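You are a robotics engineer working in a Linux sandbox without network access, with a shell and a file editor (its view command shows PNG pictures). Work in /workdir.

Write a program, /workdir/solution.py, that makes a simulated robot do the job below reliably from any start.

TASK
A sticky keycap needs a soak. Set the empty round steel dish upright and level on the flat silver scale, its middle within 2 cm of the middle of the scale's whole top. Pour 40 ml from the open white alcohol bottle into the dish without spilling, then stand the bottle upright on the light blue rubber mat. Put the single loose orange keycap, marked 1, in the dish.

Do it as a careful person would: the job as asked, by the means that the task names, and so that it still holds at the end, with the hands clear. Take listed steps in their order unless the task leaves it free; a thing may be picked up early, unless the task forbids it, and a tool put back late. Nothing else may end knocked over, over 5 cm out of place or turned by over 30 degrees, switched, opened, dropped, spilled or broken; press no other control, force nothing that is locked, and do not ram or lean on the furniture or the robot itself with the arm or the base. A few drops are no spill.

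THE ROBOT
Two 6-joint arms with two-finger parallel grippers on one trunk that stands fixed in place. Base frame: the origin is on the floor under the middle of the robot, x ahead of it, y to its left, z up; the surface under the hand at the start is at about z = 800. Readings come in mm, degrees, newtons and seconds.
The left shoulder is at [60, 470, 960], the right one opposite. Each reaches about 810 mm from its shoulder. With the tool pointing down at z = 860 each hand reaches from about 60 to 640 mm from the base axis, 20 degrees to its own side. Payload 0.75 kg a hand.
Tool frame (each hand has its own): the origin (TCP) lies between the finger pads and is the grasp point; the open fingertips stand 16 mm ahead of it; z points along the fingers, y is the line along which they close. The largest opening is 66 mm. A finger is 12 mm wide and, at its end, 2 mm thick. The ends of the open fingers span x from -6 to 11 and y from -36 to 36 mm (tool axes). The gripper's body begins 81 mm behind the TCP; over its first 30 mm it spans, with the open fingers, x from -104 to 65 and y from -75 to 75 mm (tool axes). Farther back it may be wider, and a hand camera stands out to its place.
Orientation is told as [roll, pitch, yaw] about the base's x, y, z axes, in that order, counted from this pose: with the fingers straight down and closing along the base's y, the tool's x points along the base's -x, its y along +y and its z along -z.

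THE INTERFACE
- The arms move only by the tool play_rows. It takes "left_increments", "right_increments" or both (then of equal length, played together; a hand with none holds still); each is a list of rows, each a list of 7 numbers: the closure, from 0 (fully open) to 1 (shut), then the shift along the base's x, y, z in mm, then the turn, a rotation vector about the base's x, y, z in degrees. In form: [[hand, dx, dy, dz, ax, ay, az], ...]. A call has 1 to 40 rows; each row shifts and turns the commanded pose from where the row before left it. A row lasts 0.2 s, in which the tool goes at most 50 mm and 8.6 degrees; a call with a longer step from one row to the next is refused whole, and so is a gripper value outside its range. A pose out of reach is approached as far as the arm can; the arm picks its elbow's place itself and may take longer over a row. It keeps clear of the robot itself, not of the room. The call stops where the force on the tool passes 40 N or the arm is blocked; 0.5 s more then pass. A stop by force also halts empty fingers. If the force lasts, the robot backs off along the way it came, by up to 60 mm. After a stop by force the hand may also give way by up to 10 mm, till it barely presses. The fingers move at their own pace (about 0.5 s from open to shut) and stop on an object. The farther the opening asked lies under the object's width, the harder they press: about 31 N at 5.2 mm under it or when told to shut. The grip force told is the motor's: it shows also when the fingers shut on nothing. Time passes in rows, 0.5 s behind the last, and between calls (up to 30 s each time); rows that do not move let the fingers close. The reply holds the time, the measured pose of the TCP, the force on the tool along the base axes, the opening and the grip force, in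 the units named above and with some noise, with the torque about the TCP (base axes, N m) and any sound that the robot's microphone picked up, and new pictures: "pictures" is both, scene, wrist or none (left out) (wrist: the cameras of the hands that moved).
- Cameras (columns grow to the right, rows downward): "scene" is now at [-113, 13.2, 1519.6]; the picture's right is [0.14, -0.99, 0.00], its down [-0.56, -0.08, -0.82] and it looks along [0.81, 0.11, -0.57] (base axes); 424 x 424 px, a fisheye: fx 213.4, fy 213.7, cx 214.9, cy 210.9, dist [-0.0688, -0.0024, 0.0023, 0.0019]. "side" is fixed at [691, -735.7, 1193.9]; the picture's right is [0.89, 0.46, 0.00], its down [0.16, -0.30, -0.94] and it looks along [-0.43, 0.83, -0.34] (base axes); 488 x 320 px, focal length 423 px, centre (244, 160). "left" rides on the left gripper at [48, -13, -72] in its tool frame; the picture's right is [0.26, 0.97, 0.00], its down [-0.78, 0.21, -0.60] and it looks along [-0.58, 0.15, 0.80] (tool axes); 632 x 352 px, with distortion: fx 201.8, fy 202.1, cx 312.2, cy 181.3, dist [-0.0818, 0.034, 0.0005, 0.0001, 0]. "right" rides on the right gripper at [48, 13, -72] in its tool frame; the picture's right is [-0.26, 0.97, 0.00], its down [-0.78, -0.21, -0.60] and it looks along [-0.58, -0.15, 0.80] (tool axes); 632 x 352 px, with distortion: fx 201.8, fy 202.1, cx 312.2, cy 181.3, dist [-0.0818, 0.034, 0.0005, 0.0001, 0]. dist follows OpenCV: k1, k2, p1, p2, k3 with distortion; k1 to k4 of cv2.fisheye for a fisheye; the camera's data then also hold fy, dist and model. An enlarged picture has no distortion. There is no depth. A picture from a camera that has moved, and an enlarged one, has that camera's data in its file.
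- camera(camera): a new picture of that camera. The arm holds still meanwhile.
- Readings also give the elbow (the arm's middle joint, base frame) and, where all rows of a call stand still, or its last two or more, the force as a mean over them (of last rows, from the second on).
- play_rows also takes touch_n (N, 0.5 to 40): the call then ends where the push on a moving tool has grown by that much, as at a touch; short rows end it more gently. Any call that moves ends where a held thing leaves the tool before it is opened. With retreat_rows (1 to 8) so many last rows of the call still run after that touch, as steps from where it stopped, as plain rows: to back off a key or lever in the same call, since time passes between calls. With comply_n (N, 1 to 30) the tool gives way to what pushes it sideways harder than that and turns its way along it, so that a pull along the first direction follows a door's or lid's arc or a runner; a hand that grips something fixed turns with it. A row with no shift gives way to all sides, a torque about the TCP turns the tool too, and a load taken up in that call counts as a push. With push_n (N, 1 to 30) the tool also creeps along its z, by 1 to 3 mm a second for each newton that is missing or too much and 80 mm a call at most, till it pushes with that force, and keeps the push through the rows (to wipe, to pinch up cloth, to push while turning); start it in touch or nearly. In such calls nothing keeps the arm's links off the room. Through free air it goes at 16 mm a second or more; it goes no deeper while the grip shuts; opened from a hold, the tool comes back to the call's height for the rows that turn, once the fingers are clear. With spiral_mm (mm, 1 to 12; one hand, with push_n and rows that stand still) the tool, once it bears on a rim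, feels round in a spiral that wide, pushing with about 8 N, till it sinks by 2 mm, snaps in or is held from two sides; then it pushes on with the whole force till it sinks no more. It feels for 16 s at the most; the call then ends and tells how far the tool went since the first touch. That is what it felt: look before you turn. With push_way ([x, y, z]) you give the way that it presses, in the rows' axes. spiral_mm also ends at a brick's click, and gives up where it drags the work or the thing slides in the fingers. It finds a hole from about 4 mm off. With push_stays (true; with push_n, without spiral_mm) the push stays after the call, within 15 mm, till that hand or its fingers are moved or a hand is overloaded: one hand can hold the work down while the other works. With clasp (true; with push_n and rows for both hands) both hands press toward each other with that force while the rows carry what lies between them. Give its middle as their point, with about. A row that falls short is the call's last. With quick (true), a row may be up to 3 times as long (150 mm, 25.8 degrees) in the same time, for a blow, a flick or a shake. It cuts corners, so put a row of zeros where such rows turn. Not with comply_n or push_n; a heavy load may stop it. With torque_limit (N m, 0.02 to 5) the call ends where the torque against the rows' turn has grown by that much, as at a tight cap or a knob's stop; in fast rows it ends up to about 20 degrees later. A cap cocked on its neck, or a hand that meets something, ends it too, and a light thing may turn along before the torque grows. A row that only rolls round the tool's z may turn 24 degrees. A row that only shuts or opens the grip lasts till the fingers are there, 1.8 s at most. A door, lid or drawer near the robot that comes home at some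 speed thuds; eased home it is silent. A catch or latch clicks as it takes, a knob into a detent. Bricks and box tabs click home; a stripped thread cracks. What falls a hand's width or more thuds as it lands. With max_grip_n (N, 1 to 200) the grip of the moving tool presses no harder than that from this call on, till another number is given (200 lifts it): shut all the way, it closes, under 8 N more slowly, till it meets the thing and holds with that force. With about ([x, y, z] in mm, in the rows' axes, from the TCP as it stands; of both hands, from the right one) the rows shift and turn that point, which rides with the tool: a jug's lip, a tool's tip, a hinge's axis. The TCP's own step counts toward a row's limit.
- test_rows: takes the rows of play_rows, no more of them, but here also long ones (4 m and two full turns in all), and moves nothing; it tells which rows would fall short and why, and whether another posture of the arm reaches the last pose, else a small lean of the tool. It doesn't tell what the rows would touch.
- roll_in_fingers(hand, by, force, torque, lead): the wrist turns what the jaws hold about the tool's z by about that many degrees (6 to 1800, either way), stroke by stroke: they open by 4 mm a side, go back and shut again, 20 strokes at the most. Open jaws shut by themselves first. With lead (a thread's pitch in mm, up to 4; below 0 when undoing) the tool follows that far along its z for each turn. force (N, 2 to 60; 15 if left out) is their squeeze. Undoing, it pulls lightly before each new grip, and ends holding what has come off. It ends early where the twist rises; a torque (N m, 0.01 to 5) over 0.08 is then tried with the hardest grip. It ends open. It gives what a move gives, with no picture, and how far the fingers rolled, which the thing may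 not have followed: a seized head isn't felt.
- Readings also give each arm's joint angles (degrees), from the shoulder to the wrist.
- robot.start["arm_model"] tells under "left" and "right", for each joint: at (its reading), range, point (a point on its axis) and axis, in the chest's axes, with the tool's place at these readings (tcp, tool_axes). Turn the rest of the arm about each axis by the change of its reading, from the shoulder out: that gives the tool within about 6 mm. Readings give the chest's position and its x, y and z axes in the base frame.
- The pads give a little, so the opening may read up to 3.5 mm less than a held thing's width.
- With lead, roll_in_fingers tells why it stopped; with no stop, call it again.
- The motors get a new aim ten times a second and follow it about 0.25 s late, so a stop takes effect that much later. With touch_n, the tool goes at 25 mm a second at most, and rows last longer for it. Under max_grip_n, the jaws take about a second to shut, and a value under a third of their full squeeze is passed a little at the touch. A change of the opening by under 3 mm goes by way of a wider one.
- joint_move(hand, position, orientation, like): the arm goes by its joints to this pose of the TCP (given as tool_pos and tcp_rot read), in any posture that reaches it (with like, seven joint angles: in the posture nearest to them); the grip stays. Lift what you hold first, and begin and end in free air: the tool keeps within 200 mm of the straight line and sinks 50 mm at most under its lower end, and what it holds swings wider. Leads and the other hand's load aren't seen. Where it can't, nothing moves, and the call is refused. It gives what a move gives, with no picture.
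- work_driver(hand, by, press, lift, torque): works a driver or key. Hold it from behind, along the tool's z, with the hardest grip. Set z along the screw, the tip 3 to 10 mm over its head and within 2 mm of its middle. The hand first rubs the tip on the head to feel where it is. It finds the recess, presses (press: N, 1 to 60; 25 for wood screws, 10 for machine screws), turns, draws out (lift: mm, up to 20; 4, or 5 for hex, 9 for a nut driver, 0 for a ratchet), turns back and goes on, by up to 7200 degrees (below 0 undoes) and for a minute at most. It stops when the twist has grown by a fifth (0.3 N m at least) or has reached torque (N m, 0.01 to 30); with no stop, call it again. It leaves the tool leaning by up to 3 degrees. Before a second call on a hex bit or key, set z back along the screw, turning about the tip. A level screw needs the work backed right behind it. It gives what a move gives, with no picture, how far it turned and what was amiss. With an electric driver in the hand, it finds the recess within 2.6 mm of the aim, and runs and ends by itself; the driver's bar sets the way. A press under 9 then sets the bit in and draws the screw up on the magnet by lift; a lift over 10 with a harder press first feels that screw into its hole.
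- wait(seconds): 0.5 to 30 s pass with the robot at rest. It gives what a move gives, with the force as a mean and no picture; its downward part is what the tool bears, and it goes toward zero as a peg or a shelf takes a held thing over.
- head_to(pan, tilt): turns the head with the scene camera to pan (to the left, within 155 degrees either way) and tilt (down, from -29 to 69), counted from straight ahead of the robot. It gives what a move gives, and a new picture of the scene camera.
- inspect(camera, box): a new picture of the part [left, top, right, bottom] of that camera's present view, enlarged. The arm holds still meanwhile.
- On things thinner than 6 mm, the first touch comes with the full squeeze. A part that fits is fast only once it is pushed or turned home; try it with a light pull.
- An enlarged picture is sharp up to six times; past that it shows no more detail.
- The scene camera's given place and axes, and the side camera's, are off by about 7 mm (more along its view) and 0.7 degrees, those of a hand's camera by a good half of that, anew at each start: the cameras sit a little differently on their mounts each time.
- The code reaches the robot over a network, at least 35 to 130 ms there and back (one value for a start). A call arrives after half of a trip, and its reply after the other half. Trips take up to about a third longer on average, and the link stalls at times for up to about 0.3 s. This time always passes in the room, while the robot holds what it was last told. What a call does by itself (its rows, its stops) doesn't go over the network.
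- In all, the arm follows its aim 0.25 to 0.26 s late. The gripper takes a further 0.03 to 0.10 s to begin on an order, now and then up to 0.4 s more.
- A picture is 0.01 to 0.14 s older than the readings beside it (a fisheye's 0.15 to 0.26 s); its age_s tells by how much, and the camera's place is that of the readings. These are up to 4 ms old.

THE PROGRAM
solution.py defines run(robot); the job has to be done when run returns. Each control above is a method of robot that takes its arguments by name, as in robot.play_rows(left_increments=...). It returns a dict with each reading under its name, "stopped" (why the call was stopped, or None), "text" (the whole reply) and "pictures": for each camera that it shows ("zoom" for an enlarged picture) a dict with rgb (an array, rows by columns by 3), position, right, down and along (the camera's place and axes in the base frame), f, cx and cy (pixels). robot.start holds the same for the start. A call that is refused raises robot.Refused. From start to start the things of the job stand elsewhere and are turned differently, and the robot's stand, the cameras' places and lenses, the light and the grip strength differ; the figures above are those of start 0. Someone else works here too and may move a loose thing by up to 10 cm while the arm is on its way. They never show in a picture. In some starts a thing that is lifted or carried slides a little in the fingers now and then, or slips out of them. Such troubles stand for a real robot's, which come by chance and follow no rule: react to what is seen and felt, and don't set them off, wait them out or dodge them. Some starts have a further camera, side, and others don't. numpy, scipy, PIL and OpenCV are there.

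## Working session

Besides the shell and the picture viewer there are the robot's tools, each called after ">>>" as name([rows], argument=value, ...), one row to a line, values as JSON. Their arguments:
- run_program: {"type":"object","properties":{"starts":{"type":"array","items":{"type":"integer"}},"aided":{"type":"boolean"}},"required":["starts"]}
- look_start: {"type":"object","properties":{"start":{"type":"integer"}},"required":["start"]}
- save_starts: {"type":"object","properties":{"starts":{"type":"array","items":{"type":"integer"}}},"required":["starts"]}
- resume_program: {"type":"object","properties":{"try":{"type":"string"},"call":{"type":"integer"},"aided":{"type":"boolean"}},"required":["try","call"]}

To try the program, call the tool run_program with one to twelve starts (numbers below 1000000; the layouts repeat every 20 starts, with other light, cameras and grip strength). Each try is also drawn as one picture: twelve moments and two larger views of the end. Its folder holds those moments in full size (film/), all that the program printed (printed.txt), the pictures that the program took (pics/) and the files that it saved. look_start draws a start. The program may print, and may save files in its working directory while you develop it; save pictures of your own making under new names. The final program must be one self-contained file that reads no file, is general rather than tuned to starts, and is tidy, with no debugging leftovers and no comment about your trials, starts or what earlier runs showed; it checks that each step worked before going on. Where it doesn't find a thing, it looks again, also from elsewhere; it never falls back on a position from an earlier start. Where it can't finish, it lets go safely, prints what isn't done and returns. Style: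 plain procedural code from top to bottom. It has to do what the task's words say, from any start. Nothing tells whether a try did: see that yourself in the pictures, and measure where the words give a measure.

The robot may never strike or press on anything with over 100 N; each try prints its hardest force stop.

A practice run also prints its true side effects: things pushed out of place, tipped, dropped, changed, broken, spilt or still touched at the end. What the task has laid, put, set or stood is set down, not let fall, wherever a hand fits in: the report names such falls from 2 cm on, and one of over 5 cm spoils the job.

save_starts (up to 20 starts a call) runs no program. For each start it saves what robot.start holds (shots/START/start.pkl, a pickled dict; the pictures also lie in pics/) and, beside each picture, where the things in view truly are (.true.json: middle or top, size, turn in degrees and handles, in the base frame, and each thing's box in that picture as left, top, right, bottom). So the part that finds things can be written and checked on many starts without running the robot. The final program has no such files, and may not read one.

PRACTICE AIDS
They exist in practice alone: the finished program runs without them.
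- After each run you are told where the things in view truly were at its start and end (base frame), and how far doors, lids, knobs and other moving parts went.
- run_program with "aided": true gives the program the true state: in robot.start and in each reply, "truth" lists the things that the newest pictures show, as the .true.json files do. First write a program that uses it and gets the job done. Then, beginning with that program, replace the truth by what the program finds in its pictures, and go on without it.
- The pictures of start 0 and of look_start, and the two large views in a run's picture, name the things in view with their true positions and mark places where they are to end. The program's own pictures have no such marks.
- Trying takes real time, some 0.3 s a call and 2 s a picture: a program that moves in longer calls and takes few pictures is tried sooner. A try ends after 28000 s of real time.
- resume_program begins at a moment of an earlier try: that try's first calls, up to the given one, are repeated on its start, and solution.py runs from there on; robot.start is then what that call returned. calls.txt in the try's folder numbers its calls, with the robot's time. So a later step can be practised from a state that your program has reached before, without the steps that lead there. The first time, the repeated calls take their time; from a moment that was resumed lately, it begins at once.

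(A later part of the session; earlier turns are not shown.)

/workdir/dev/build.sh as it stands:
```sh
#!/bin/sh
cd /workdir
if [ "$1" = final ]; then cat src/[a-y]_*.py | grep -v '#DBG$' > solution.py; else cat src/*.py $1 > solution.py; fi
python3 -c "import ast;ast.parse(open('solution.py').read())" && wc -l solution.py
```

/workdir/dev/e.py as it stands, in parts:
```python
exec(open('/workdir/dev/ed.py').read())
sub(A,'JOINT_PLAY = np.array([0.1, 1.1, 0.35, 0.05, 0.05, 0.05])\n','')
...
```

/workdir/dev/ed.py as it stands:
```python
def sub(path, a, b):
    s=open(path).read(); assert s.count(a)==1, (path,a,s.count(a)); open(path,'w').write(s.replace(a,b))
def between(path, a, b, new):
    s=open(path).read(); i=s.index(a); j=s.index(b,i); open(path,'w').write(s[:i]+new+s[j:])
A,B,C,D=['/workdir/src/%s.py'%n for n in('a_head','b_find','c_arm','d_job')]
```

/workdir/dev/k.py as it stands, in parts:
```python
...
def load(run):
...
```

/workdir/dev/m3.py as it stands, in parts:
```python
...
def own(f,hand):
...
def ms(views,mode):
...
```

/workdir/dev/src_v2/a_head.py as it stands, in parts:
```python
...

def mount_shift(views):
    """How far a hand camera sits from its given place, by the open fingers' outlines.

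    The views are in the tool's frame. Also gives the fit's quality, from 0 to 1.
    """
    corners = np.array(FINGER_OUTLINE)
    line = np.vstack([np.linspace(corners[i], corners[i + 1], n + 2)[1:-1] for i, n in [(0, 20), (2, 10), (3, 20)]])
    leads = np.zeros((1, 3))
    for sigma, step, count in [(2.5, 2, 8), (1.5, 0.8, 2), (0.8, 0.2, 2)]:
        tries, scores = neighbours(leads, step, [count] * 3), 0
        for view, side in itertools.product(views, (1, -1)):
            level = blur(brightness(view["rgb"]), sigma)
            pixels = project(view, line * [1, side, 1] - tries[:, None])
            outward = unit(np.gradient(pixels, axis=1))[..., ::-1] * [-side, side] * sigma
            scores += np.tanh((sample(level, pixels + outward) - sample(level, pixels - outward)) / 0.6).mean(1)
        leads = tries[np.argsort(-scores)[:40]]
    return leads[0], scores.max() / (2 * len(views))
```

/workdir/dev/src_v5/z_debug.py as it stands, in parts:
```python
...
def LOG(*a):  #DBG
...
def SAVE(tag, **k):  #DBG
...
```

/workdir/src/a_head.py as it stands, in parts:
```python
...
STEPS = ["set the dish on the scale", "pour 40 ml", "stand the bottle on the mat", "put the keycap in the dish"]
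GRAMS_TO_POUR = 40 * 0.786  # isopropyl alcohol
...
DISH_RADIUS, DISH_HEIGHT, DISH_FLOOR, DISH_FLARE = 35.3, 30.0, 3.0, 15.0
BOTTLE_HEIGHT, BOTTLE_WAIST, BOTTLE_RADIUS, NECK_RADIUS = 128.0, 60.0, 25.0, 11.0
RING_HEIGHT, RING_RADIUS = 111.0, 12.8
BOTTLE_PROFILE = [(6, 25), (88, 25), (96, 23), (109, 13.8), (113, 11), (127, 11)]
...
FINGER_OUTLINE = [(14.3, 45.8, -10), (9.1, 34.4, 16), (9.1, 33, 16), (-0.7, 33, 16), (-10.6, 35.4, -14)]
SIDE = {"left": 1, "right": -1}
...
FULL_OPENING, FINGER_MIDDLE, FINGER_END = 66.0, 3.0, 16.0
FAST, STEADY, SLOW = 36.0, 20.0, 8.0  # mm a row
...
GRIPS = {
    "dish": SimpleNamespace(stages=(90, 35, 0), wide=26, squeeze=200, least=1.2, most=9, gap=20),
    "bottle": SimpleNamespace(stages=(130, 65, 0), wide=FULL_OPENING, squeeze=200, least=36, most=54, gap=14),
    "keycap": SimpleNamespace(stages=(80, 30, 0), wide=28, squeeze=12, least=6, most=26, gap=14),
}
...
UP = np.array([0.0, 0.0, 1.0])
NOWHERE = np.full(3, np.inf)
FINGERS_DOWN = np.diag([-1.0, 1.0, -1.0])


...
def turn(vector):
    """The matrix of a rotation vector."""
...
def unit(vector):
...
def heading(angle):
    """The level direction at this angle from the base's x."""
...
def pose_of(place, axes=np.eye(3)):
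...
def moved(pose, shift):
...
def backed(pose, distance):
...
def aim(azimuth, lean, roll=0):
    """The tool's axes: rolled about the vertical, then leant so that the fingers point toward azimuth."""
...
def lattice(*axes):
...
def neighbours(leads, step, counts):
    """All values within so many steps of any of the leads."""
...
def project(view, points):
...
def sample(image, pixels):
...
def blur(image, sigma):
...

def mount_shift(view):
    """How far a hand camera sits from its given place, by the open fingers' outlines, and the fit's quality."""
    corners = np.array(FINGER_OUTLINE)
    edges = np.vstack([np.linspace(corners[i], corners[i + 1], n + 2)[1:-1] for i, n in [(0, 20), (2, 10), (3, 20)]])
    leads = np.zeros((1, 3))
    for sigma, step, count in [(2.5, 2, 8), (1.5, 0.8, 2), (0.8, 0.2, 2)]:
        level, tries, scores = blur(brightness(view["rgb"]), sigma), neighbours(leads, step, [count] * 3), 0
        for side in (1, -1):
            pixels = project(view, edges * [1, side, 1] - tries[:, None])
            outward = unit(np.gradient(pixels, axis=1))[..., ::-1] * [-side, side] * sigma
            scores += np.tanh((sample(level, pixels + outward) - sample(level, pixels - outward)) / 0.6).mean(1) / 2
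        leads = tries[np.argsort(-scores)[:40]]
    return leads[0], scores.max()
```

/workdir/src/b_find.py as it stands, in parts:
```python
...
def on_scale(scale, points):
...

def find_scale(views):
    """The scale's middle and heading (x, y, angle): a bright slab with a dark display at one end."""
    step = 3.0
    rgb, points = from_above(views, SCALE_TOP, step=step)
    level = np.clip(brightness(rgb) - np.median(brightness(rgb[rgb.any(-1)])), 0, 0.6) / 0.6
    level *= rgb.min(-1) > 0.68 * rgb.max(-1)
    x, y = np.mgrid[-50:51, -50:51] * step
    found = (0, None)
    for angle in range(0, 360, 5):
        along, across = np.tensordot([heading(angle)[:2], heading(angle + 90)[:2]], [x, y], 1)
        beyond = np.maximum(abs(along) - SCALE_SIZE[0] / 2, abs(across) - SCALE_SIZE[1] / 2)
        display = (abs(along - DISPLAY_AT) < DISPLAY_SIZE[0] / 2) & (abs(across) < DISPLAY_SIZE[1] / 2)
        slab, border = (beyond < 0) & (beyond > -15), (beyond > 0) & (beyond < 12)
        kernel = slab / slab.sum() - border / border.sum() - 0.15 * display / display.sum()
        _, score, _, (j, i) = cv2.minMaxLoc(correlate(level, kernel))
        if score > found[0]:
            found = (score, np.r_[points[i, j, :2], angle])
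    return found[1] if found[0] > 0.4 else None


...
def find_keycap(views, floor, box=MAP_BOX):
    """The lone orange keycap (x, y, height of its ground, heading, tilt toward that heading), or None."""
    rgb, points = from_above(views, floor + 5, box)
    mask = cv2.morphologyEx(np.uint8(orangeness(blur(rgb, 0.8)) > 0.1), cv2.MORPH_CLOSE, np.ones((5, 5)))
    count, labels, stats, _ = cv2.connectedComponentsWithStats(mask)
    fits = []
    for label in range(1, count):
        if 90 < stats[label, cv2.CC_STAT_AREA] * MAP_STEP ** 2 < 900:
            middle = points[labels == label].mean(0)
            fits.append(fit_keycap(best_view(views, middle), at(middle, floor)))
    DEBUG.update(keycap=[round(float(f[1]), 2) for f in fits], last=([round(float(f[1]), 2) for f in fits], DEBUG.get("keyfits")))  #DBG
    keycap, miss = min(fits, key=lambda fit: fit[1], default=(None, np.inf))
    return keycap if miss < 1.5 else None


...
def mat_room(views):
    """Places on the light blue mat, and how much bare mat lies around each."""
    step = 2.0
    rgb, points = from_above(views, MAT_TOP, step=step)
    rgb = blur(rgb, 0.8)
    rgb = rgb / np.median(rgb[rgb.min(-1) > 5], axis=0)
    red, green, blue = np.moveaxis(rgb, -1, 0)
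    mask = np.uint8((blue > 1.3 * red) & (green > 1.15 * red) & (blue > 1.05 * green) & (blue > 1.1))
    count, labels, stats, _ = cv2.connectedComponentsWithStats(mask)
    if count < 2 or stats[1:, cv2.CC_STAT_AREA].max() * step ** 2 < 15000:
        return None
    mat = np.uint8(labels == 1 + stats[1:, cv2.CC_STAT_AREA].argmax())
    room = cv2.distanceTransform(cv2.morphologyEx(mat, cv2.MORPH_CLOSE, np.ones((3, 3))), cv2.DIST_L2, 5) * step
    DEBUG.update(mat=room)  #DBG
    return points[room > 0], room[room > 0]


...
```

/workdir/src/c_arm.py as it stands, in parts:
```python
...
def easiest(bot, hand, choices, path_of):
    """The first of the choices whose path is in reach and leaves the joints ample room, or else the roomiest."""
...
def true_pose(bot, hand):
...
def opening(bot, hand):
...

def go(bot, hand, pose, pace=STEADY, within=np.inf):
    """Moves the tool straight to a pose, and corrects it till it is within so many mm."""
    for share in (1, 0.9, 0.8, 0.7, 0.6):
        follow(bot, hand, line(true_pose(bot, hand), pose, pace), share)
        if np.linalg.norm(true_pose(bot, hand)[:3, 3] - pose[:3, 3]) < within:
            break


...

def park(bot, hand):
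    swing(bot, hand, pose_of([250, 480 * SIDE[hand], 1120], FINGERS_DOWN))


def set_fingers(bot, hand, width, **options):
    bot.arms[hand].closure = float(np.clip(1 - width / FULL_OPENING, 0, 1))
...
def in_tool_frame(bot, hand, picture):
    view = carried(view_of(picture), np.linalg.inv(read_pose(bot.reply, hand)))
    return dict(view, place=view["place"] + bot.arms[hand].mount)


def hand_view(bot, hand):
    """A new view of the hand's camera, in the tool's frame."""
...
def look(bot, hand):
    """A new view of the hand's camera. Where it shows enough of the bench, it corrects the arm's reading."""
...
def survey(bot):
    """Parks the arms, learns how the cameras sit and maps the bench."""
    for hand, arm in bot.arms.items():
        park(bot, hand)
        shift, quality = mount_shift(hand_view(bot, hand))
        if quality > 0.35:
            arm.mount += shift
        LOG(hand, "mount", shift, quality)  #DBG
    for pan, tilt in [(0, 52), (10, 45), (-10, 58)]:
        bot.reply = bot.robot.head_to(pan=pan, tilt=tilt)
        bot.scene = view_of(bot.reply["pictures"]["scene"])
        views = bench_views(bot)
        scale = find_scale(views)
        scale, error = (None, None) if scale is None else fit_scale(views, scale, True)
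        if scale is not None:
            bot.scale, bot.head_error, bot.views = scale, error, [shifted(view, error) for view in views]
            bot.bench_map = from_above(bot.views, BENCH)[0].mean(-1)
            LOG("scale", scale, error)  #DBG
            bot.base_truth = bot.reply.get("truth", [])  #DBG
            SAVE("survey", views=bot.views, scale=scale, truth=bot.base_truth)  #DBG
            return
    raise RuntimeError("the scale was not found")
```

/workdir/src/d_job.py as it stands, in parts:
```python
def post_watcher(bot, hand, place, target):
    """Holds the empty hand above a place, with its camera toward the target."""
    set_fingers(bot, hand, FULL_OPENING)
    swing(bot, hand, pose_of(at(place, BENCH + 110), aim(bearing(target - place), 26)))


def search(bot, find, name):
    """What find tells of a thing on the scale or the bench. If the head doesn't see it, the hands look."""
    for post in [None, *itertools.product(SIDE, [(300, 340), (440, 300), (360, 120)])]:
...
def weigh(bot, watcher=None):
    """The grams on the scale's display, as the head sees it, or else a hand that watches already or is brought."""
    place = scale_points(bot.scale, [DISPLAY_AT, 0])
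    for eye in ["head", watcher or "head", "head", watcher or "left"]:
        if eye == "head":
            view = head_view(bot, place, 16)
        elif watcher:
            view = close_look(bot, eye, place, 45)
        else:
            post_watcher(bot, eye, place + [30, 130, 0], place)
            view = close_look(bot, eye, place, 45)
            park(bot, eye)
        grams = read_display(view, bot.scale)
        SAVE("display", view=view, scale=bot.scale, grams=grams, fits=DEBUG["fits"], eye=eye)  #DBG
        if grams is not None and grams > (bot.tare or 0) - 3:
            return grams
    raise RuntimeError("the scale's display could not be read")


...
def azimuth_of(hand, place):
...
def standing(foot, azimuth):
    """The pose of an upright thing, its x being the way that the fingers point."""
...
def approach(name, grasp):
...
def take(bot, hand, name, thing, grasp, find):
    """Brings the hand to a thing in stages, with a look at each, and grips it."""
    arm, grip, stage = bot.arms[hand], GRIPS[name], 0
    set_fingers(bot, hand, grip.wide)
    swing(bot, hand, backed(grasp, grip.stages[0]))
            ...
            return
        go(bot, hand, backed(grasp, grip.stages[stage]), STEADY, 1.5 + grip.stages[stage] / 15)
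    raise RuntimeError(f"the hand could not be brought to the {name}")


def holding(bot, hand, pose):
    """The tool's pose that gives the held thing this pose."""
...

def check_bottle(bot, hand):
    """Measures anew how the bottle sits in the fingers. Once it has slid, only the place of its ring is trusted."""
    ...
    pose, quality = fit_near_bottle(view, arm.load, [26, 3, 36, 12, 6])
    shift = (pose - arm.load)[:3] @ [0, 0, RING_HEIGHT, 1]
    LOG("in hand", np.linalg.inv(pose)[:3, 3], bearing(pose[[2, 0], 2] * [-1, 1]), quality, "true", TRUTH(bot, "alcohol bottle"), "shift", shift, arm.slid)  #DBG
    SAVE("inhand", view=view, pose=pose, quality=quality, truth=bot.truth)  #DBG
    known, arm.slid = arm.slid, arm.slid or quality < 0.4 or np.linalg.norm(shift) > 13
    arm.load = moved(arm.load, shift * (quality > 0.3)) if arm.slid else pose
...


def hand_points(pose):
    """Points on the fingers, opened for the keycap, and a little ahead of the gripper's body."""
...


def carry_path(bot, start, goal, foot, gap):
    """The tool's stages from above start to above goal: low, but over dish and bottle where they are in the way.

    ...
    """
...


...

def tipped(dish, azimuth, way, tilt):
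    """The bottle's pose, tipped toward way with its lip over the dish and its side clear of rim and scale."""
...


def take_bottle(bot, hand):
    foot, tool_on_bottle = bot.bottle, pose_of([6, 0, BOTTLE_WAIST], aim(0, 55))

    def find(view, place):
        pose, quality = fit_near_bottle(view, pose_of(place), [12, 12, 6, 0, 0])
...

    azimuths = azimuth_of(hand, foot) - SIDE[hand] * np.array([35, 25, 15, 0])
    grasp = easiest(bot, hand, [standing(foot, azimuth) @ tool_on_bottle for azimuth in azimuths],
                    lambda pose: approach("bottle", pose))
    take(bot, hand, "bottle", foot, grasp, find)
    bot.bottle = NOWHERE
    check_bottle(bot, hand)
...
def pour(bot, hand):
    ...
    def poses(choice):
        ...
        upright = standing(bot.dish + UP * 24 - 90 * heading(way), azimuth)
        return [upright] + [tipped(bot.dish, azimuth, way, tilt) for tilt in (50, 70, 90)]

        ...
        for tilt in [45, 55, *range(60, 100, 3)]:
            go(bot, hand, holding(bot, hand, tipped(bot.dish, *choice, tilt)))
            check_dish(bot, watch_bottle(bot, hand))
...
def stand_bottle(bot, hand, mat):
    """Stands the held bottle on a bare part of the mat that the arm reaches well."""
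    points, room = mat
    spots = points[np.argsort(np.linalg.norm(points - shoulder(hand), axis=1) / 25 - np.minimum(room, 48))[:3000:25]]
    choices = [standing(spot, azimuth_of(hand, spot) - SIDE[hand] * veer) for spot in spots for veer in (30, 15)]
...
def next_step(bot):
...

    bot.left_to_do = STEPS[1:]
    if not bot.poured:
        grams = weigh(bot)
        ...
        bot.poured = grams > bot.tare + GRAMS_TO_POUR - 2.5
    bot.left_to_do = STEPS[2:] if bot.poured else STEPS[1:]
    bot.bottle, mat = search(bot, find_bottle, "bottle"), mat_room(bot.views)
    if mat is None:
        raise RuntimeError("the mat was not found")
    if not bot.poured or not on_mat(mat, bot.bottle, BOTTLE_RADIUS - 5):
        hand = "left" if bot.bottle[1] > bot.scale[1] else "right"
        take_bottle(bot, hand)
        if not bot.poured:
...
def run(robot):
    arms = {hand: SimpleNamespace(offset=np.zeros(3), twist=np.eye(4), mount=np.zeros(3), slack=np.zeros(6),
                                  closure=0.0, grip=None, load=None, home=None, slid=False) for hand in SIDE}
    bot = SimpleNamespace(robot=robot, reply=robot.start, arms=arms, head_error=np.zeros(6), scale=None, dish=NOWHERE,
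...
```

```bash
cd /workdir && cp -r src dev/src_v6 && cat > dev/e1.py <<'E'
exec(open('/workdir/dev/ed.py').read())
between(A,'def mount_shift(view):','    return leads[0], scores.max()','''def mount_shift(views):
    """How far a hand camera sits from its given place, by the open fingers' outlines, and the fit's quality."""
    corners = np.array(FINGER_OUTLINE)
    edges = np.vstack([np.linspace(corners[i], corners[i + 1], n + 2)[1:-1] for i, n in [(0, 20), (2, 10), (3, 20)]])
    leads = np.zeros((1, 3))
    for sigma, step, count in [(2.5, 2, 8), (1.5, 0.8, 2), (0.8, 0.2, 2)]:
        tries, scores = neighbours(leads, step, [count] * 3), 0
        for view, side in itertools.product(views, (1, -1)):
            level = blur(view["rgb"].mean(-1), sigma) * 2 / np.median(view["rgb"][:150])
            pixels = project(view, edges * [1, side, 1] - tries[:, None])
            outward = unit(np.gradient(pixels, axis=1))[..., ::-1] * [-side, side] * sigma
            scores += np.tanh(sample(level, pixels + outward) - sample(level, pixels - outward)).mean(1)
        leads = tries[np.argsort(-scores)[:40]]
''')
sub(A,'    return leads[0], scores.max()','    return leads[0], scores.max() / (2 * len(views))')
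sub(C,'''    return dict(view, place=view["place"] + bot.arms[hand].mount)''','''    return view if bot.arms[hand].lens is None else dict(view, place=bot.arms[hand].lens)''')
sub(C,'''        park(bot, hand)
        shift, quality = mount_shift(hand_view(bot, hand))
        if quality > 0.35:
            arm.mount += shift
''','''        set_fingers(bot, hand, FULL_OPENING)
        first = hand_view(bot, hand)
        park(bot, hand)
        shift, quality = mount_shift([first, hand_view(bot, hand)])
        arm.lens = first["place"] + shift * (quality > 0.35)
''')
sub(C,'''            SAVE("survey", views=bot.views, scale=scale, truth=bot.base_truth)  #DBG
''','''            SAVE("survey", views=bot.views, scale=scale, truth=bot.base_truth)  #DBG
            for hand in SIDE:
                look(bot, hand)
''')
sub(D,'twist=np.eye(4), mount=np.zeros(3), slack=np.zeros(6),\n                                  closure=0.0, grip=None,','twist=np.eye(4), lens=None, slack=np.zeros(6), closure=0.0,\n                                  grip=None,')
sub(C,'''def go(bot, hand, pose, pace=STEADY, within=np.inf):
    """Moves the tool straight to a pose, and corrects it till it is within so many mm."""
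''','''def rests(bot, hand, pose):
    """Whether the tool bears on something above this pose, by more force than the joints' friction shows."""
    return bot.reply[hand + "_wrist_force"][2] > 14 and true_pose(bot, hand)[2, 3] > pose[2, 3] + 1


def go(bot, hand, pose, pace=STEADY, within=np.inf):
    """Moves the tool straight to a pose, and corrects it till it is within so many mm or rests on something."""
''')
sub(C,'pose[:3, 3]) < within:\n','pose[:3, 3]) < within or rests(bot, hand, pose):\n')
sub(D,'''        go(bot, hand, backed(grasp, grip.stages[stage]), STEADY, 1.5 + grip.stages[stage] / 15)
''','''        target = backed(grasp, grip.stages[stage])
        go(bot, hand, target, STEADY, 1.5 + grip.stages[stage] / 15)
        if rests(bot, hand, target):
            rise = UP * (true_pose(bot, hand)[2, 3] + 1.5 - target[2, 3])
            LOG("RESTS", rise)  #DBG
            grasp = moved(grasp, rise)
            go(bot, hand, moved(target, rise), SLOW, 1.2)
''')
# bottle drift
sub(A,'FINGERS_DOWN = np.diag([-1.0, 1.0, -1.0])\n','FINGERS_DOWN = np.diag([-1.0, 1.0, -1.0])\n')
sub(D,'''def check_bottle(bot, hand):''','''def bottle_grasp():
    """The tool's pose in the bottle's own axes."""
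    return pose_of([6, 0, BOTTLE_WAIST], aim(0, 55))


def check_bottle(bot, hand):''')
sub(D,'''    shift = (pose - arm.load)[:3] @ [0, 0, RING_HEIGHT, 1]
''','''    shift, drift = ((pose - load)[:3] @ [0, 0, RING_HEIGHT, 1] for load in (arm.load, np.linalg.inv(bottle_grasp())))
''')
sub(D,'"shift", shift, arm.slid)','"shift", shift, "drift", np.linalg.norm(drift), arm.slid)')
sub(D,'or np.linalg.norm(shift) > 13','or np.linalg.norm(drift) > 14')
sub(D,'''    foot, tool_on_bottle = bot.bottle, pose_of([6, 0, BOTTLE_WAIST], aim(0, 55))

    def find''','''    def find''')
sub(D,'''    azimuths = azimuth_of(hand, foot) - SIDE[hand] * np.array([35, 25, 15, 0])
    grasp = easiest(bot, hand, [standing(foot, azimuth) @ tool_on_bottle for azimuth in azimuths],
                    lambda pose: approach("bottle", pose))
    take(bot, hand, "bottle", foot, grasp, find)
''','''    azimuths = azimuth_of(hand, bot.bottle) - SIDE[hand] * np.array([35, 25, 15, 0])
    grasps = [standing(bot.bottle, azimuth) @ bottle_grasp() for azimuth in azimuths]
    take(bot, hand, "bottle", bot.bottle, easiest(bot, hand, grasps, lambda grasp: approach("bottle", grasp)), find)
''')
between(D,'def hand_points(pose):','def carry_path','''def finger_points(pose, width):
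    depth, x, y, side = lattice([0, 4, 8, 14, 20, 30, 45, 60], [-1, 0, 1], [0, 1], [-1, 1]).T
    points = np.c_[FINGER_MIDDLE + x * (6 + 0.25 * depth), side * (width / 2 + y * (2 + 0.42 * depth)),
                   FINGER_END - depth]
    return points @ pose[:3, :3].T + pose[:3, 3]


def hand_points(pose):
    """Points on the fingers, opened for the keycap, and a little ahead of the gripper's body."""
    body = lattice(np.linspace(-104, 65, 9), np.linspace(-75, 75, 7), [-68])
    return np.vstack([finger_points(pose, GRIPS["keycap"].wide), body @ pose[:3, :3].T + pose[:3, 3]])


''')
between(D,'def tipped(','def take_bottle','''def tipped(bot, hand, azimuth, way, tilt):
    """The bottle's pose, tipped toward way with its lip over the dish, and it and the fingers clear of the rim."""
    tipping = turn(heading(way + 90) * tilt)
    lip = UP * BOTTLE_HEIGHT + NECK_RADIUS * heading(way)
    pose = pose_of(bot.dish - 4 * heading(way) - tipping @ lip, tipping @ turn(UP * azimuth))
    heights = np.arange(BOTTLE_HEIGHT)
    radii = np.interp(heights, *np.transpose(BOTTLE_PROFILE))
    side = (np.outer(heights, UP) + np.outer(radii, heading(way)) - lip) @ tipping.T
    under_side = np.where(side @ heading(way) > -DISH_RADIUS, DISH_HEIGHT, 0) + np.interp(tilt, [45, 70], [25, 14])
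    fingers = finger_points(holding(bot, hand, pose), opening(bot, hand)) - bot.dish
    under_fingers = DISH_HEIGHT + np.interp(np.hypot(*fingers.T[:2]) - DISH_RADIUS, [4, 16], [8, -10])
    return moved(pose, UP * max((under_side - side[:, 2]).max(), (under_fingers - fingers[:, 2]).max() * 1))


''')
sub(D,'[tipped(bot.dish, azimuth, way, tilt) for','[tipped(bot, hand, azimuth, way, tilt) for')
sub(D,'tipped(bot.dish, *choice, tilt)','tipped(bot, hand, *choice, tilt)')
E
python3 dev/e1.py && cat > dev/cl2.py <<'E'
exec(open('/workdir/dev/k.py').read())
def hp(w):
    depth, x, y, side = lattice(np.arange(0,92,4.), [-1, 0, 1], [0,0.5, 1], [-1, 1]).T
    return np.c_[FINGER_MIDDLE + x * (6 + 0.25 * depth), side * (w / 2 + y * (2 + 0.42 * np.minimum(depth,64))), FINGER_END - depth]
dish=np.array([0,0,0.])
for name,(x,z,lean) in dict(nom=(7,60,55),n2=(9,61,53.5),s1=(13,63,52),s2=(17,65,42),s3=(19,62,50),s4=(12,62,48),s5=(1,60,61),s6=(7,72,55)).items():
    tool=pose_of([x,0,z],aim(0,lean))
    bot=SimpleNamespace(dish=dish,arms={'right':SimpleNamespace(load=np.linalg.inv(tool))},reply={'right_gripper_width':46})
    for aside in (50,58):
        out=[]
        for tilt in (45,55,60,70,75,80,85,90):
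            B=tipped(bot,'right',0,aside,tilt); P=B@tool
            p=hp(46)@P[:3,:3].T+P[:3,3]
            r=np.hypot(p[:,0],p[:,1])
            d=np.hypot(np.maximum(r-DISH_RADIUS,0),np.maximum(p[:,2]-DISH_HEIGHT,0))
            lip=B[:3]@np.r_[UP*BOTTLE_HEIGHT + NECK_RADIUS * heading(aside),1]
            out.append('%4.1f/%4.1f'%(d.min(),lip[2]))
        print(name,aside,*out,sep='  ')
E
python3 dev/cl2.py
```

```text
nom  50  27.3/125.4  22.4/105.5  20.9/94.5  17.0/71.5  19.0/67.9  20.4/63.9  21.5/60.1  22.6/56.8
nom  58  27.3/125.4  22.1/105.5  19.1/94.5  12.4/71.5  14.1/67.9  15.5/63.9  16.8/60.1  18.0/56.7
n2  50  26.5/125.4  21.0/105.5  19.2/94.5  14.3/71.5  16.1/67.9  17.4/63.9  18.5/60.1  19.6/56.8
n2  58  26.8/125.4  21.1/105.5  17.7/94.5   9.6/71.5  11.2/67.9  12.4/63.9  13.6/60.1  14.9/56.7
s1  50  25.2/125.4  18.5/105.5  15.9/94.5   9.4/71.5  11.1/67.9  12.2/63.9  13.2/60.1  14.3/56.8
s1  58  25.7/125.4  19.3/105.5  15.2/94.5   7.3/74.4   8.3/70.8   7.5/64.7   8.3/60.1   9.7/56.7
s2  50  24.4/125.4  16.6/105.5  12.8/94.5   9.0/79.6   7.1/73.2   8.3/71.0   7.9/67.6   8.7/66.1
s2  58  25.3/125.4  17.6/105.5  12.6/94.5   8.4/80.9   6.9/75.8   7.9/73.6   7.9/71.5   7.6/70.1
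s3  50  21.5/125.4  15.1/105.5  11.9/94.5   7.0/75.7   8.2/71.8   7.6/65.6   7.9/60.1   9.3/56.8
s3  58  22.9/125.4  16.4/105.5  11.9/94.5   7.5/79.6   7.8/75.8   8.8/73.3   8.6/69.9   8.1/66.2
s4  50  25.5/125.4  19.4/105.5  16.6/94.5   9.2/71.5  10.5/67.9  11.3/63.9  12.0/60.1  12.9/56.8
s4  58  26.0/125.4  19.6/105.5  15.6/94.5   7.5/75.0   8.7/72.3   7.4/66.8   7.7/62.9   8.4/58.7
s5  50  30.7/125.4  25.6/105.5  25.0/94.5  23.2/71.5  25.5/67.9  27.3/63.9  28.7/60.1  30.0/56.8
s5  58  30.1/125.4  25.2/105.5  23.1/94.5  19.2/71.5  21.4/67.9  23.1/63.9  24.6/60.1  25.9/56.7
s6  50  32.5/125.4  22.6/105.5  18.4/94.5  11.1/71.5  12.5/67.9  13.4/63.9  14.1/60.1  14.9/56.8
s6  58  32.1/125.4  23.1/105.5  18.5/94.5   8.2/71.9   8.7/67.9   9.0/63.9   9.4/60.1  10.1/56.7
```

```bash
cd /workdir && cat > dev/e2.py <<'E'
exec(open('/workdir/dev/ed.py').read())
sub(D,'.max() * 1))','.max()))')
between(B,'''    count, labels, stats, _ = cv2.connectedComponentsWithStats(mask)
    if count < 2 or stats[1:, cv2.CC_STAT_AREA].max() * step ** 2 < 15000:''','    room = cv2.distanceTransform','''    _, labels, stats, _ = cv2.connectedComponentsWithStats(mask)
    mat = mask * (stats[labels, cv2.CC_STAT_AREA] * step ** 2 > 2500)  # the bottle may part it in the picture
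    if mat.sum() * step ** 2 < 15000:
        return None
''')
sub(D,'''    points, room = mat
''','''    points, room = (values[mat[1] > min(33, mat[1].max() - 3)] for values in mat)
''')
sub(D,'''        if grams is not None and grams > (bot.tare or 0) - 3:
''','''        if grams is not None and grams > (bot.tare or grams) + 2 * GRAMS_TO_POUR:
            raise RuntimeError("something presses on the scale")
        if grams is not None and grams > (bot.tare or 0) - 3:
''')
between(D,'''    bot.left_to_do = STEPS[1:]
    if not bot.poured:''','''    if mat is None:''','''    bot.left_to_do = STEPS[2:] if bot.poured else STEPS[1:]
    bot.bottle, mat = search(bot, find_bottle, "bottle"), mat_room(bot.views)
    if not bot.poured and not on_scale(bot.scale, bot.bottle):
        grams = weigh(bot)
        bot.tare = bot.tare or grams
        bot.poured = grams > bot.tare + GRAMS_TO_POUR - 2.5
''')
E
python3 dev/e2.py && cat > dev/mt.py <<'E'
exec(open('/workdir/dev/k.py').read())
for r in sorted(glob.glob('/workdir/runs/02[78]*')):
    K=load(r.split('/')[-1]); out=[]
    for k in K:
        if k.tag in('views','survey'):
            m=mat_room(k.views); (c,s,a)=cv2.minAreaRect(np.float32(m[0][:,:2])); out.append('%dx%d/%d'%(max(s),min(s),m[1].max()))
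    print(r[-3:],*out,flush=True)
E
python3 dev/mt.py
```

```text
t82 300x200/61 300x200/61 300x200/48 300x200/48
t83 301x200/62 301x200/62 301x200/50 301x199/50
t84 300x200/62 300x200/62 300x200/62 300x200/62 300x198/49 300x198/50
t85 300x200/62 300x200/60 300x200/48 300x200/47
t86 300x200/62 300x200/62 300x200/62 300x200/48 300x200/48
t87 300x199/60 300x199/60 299x199/46 299x199/45
t88 300x200/60 300x200/62 300x199/48 300x199/48
t89 300x200/60 300x200/60 300x200/48 300x200/48
t90 300x200/62 300x200/62 300x199/49 300x199/49
t91 299x197/62 299x197/62 300x198/50 300x198/49
t92 300x200/62 300x200/62 300x200/49 300x200/50
t93 300x200/56 300x200/58 300x200/49 300x200/49
100 300x200/62 300x200/62 300x199/48 300x199/48
101 299x198/61 299x198/60 299x198/60 299x198/60 299x198/42 299x198/42
103 300x199/62 300x199/62 300x199/50 300x199/50
104 299x199/61 299x199/60 299x199/48 299x199/48
107 300x200/61 300x200/61 300x200/61 300x200/61 299x200/48 299x200/48
109 299x199/60 299x199/60 300x199/60 299x199/44 299x199/44
t94 299x200/60 300x200/60 299x200/42 299x200/42
t95 300x200/61 300x200/61 300x200/61 300x200/46 300x200/46
t96 301x200/62 301x200/62 301x200/62 300x200/50 300x200/50
t97 300x199/61 300x199/60 300x199/48 300x199/48
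t98 300x198/62 300x198/62 300x198/62 300x198/50 300x198/47 300x198/47
t99 299x200/61 300x200/61 300x200/48 300x200/48 300x200/48 300x200/48 300x200/48
```

```bash
cd /workdir && cat > dev/m4.py <<'E'
exec(open('/workdir/dev/m3.py').read().split("if __name__")[0])
for d in sorted(glob.glob('/workdir/runs/028*'))[-5:]:
    for hand in SIDE:
        f=sorted(glob.glob(d+'/pics/*_%s.png'%hand),key=lambda s:int(s.split('/')[-1].split('_')[0]))[:2]
        V=[own(x,hand) for x in f]; t=time.time()
        print(d[-3:],hand,mount_shift(V),round(time.time()-t,1),ms(V,'lin'))
E
python3 dev/m4.py; dev/build.sh
```

```text
t95 left (array([ 0. , -0.4, -1.6]), np.float32(0.6936189)) 0.3 (array([ 0. , -0.4, -1.6]), np.float32(0.6948019))
t95 right (array([6.8, 0.8, 0.8]), np.float32(0.6261337)) 0.3 (array([6.8, 0.8, 0.8]), np.float32(0.62616783))
t96 left (array([-6. , -0.8,  5.6]), np.float32(0.6597505)) 0.3 (array([-6. , -0.8,  5.6]), np.float32(0.6584268))
t96 right (array([ 0.2,  2.2, -4. ]), np.float32(0.69307566)) 0.3 (array([ 0.2,  2.2, -4. ]), np.float32(0.6937064))
t97 left (array([ 1.4, -1.8, -1.4]), np.float32(0.74072534)) 0.3 (array([ 1.4, -1.8, -1.4]), np.float32(0.7424201))
t97 right (array([-2.2,  1. ,  4.6]), np.float32(0.70639145)) 0.3 (array([-2.2,  1. ,  4.6]), np.float32(0.7040059))
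t98 left (array([ 5.6, -0.8,  2.6]), np.float32(0.6011798)) 0.3 (array([ 5.6, -0.8,  2.6]), np.float32(0.5988921))
t98 right (array([-0.8,  2.6, -1. ]), np.float32(0.7165517)) 0.3 (array([-0.8,  2.6, -1. ]), np.float32(0.7157504))
t99 left (array([1.6, 1. , 0.6]), np.float32(0.7729703)) 0.3 (array([1.6, 1. , 0.6]), np.float32(0.77249324))
t99 right (array([-1.2,  4. , -1.8]), np.float32(0.6298763)) 0.3 (array([-1.2,  4. , -1.8]), np.float32(0.6287665))
1349 solution.py
```

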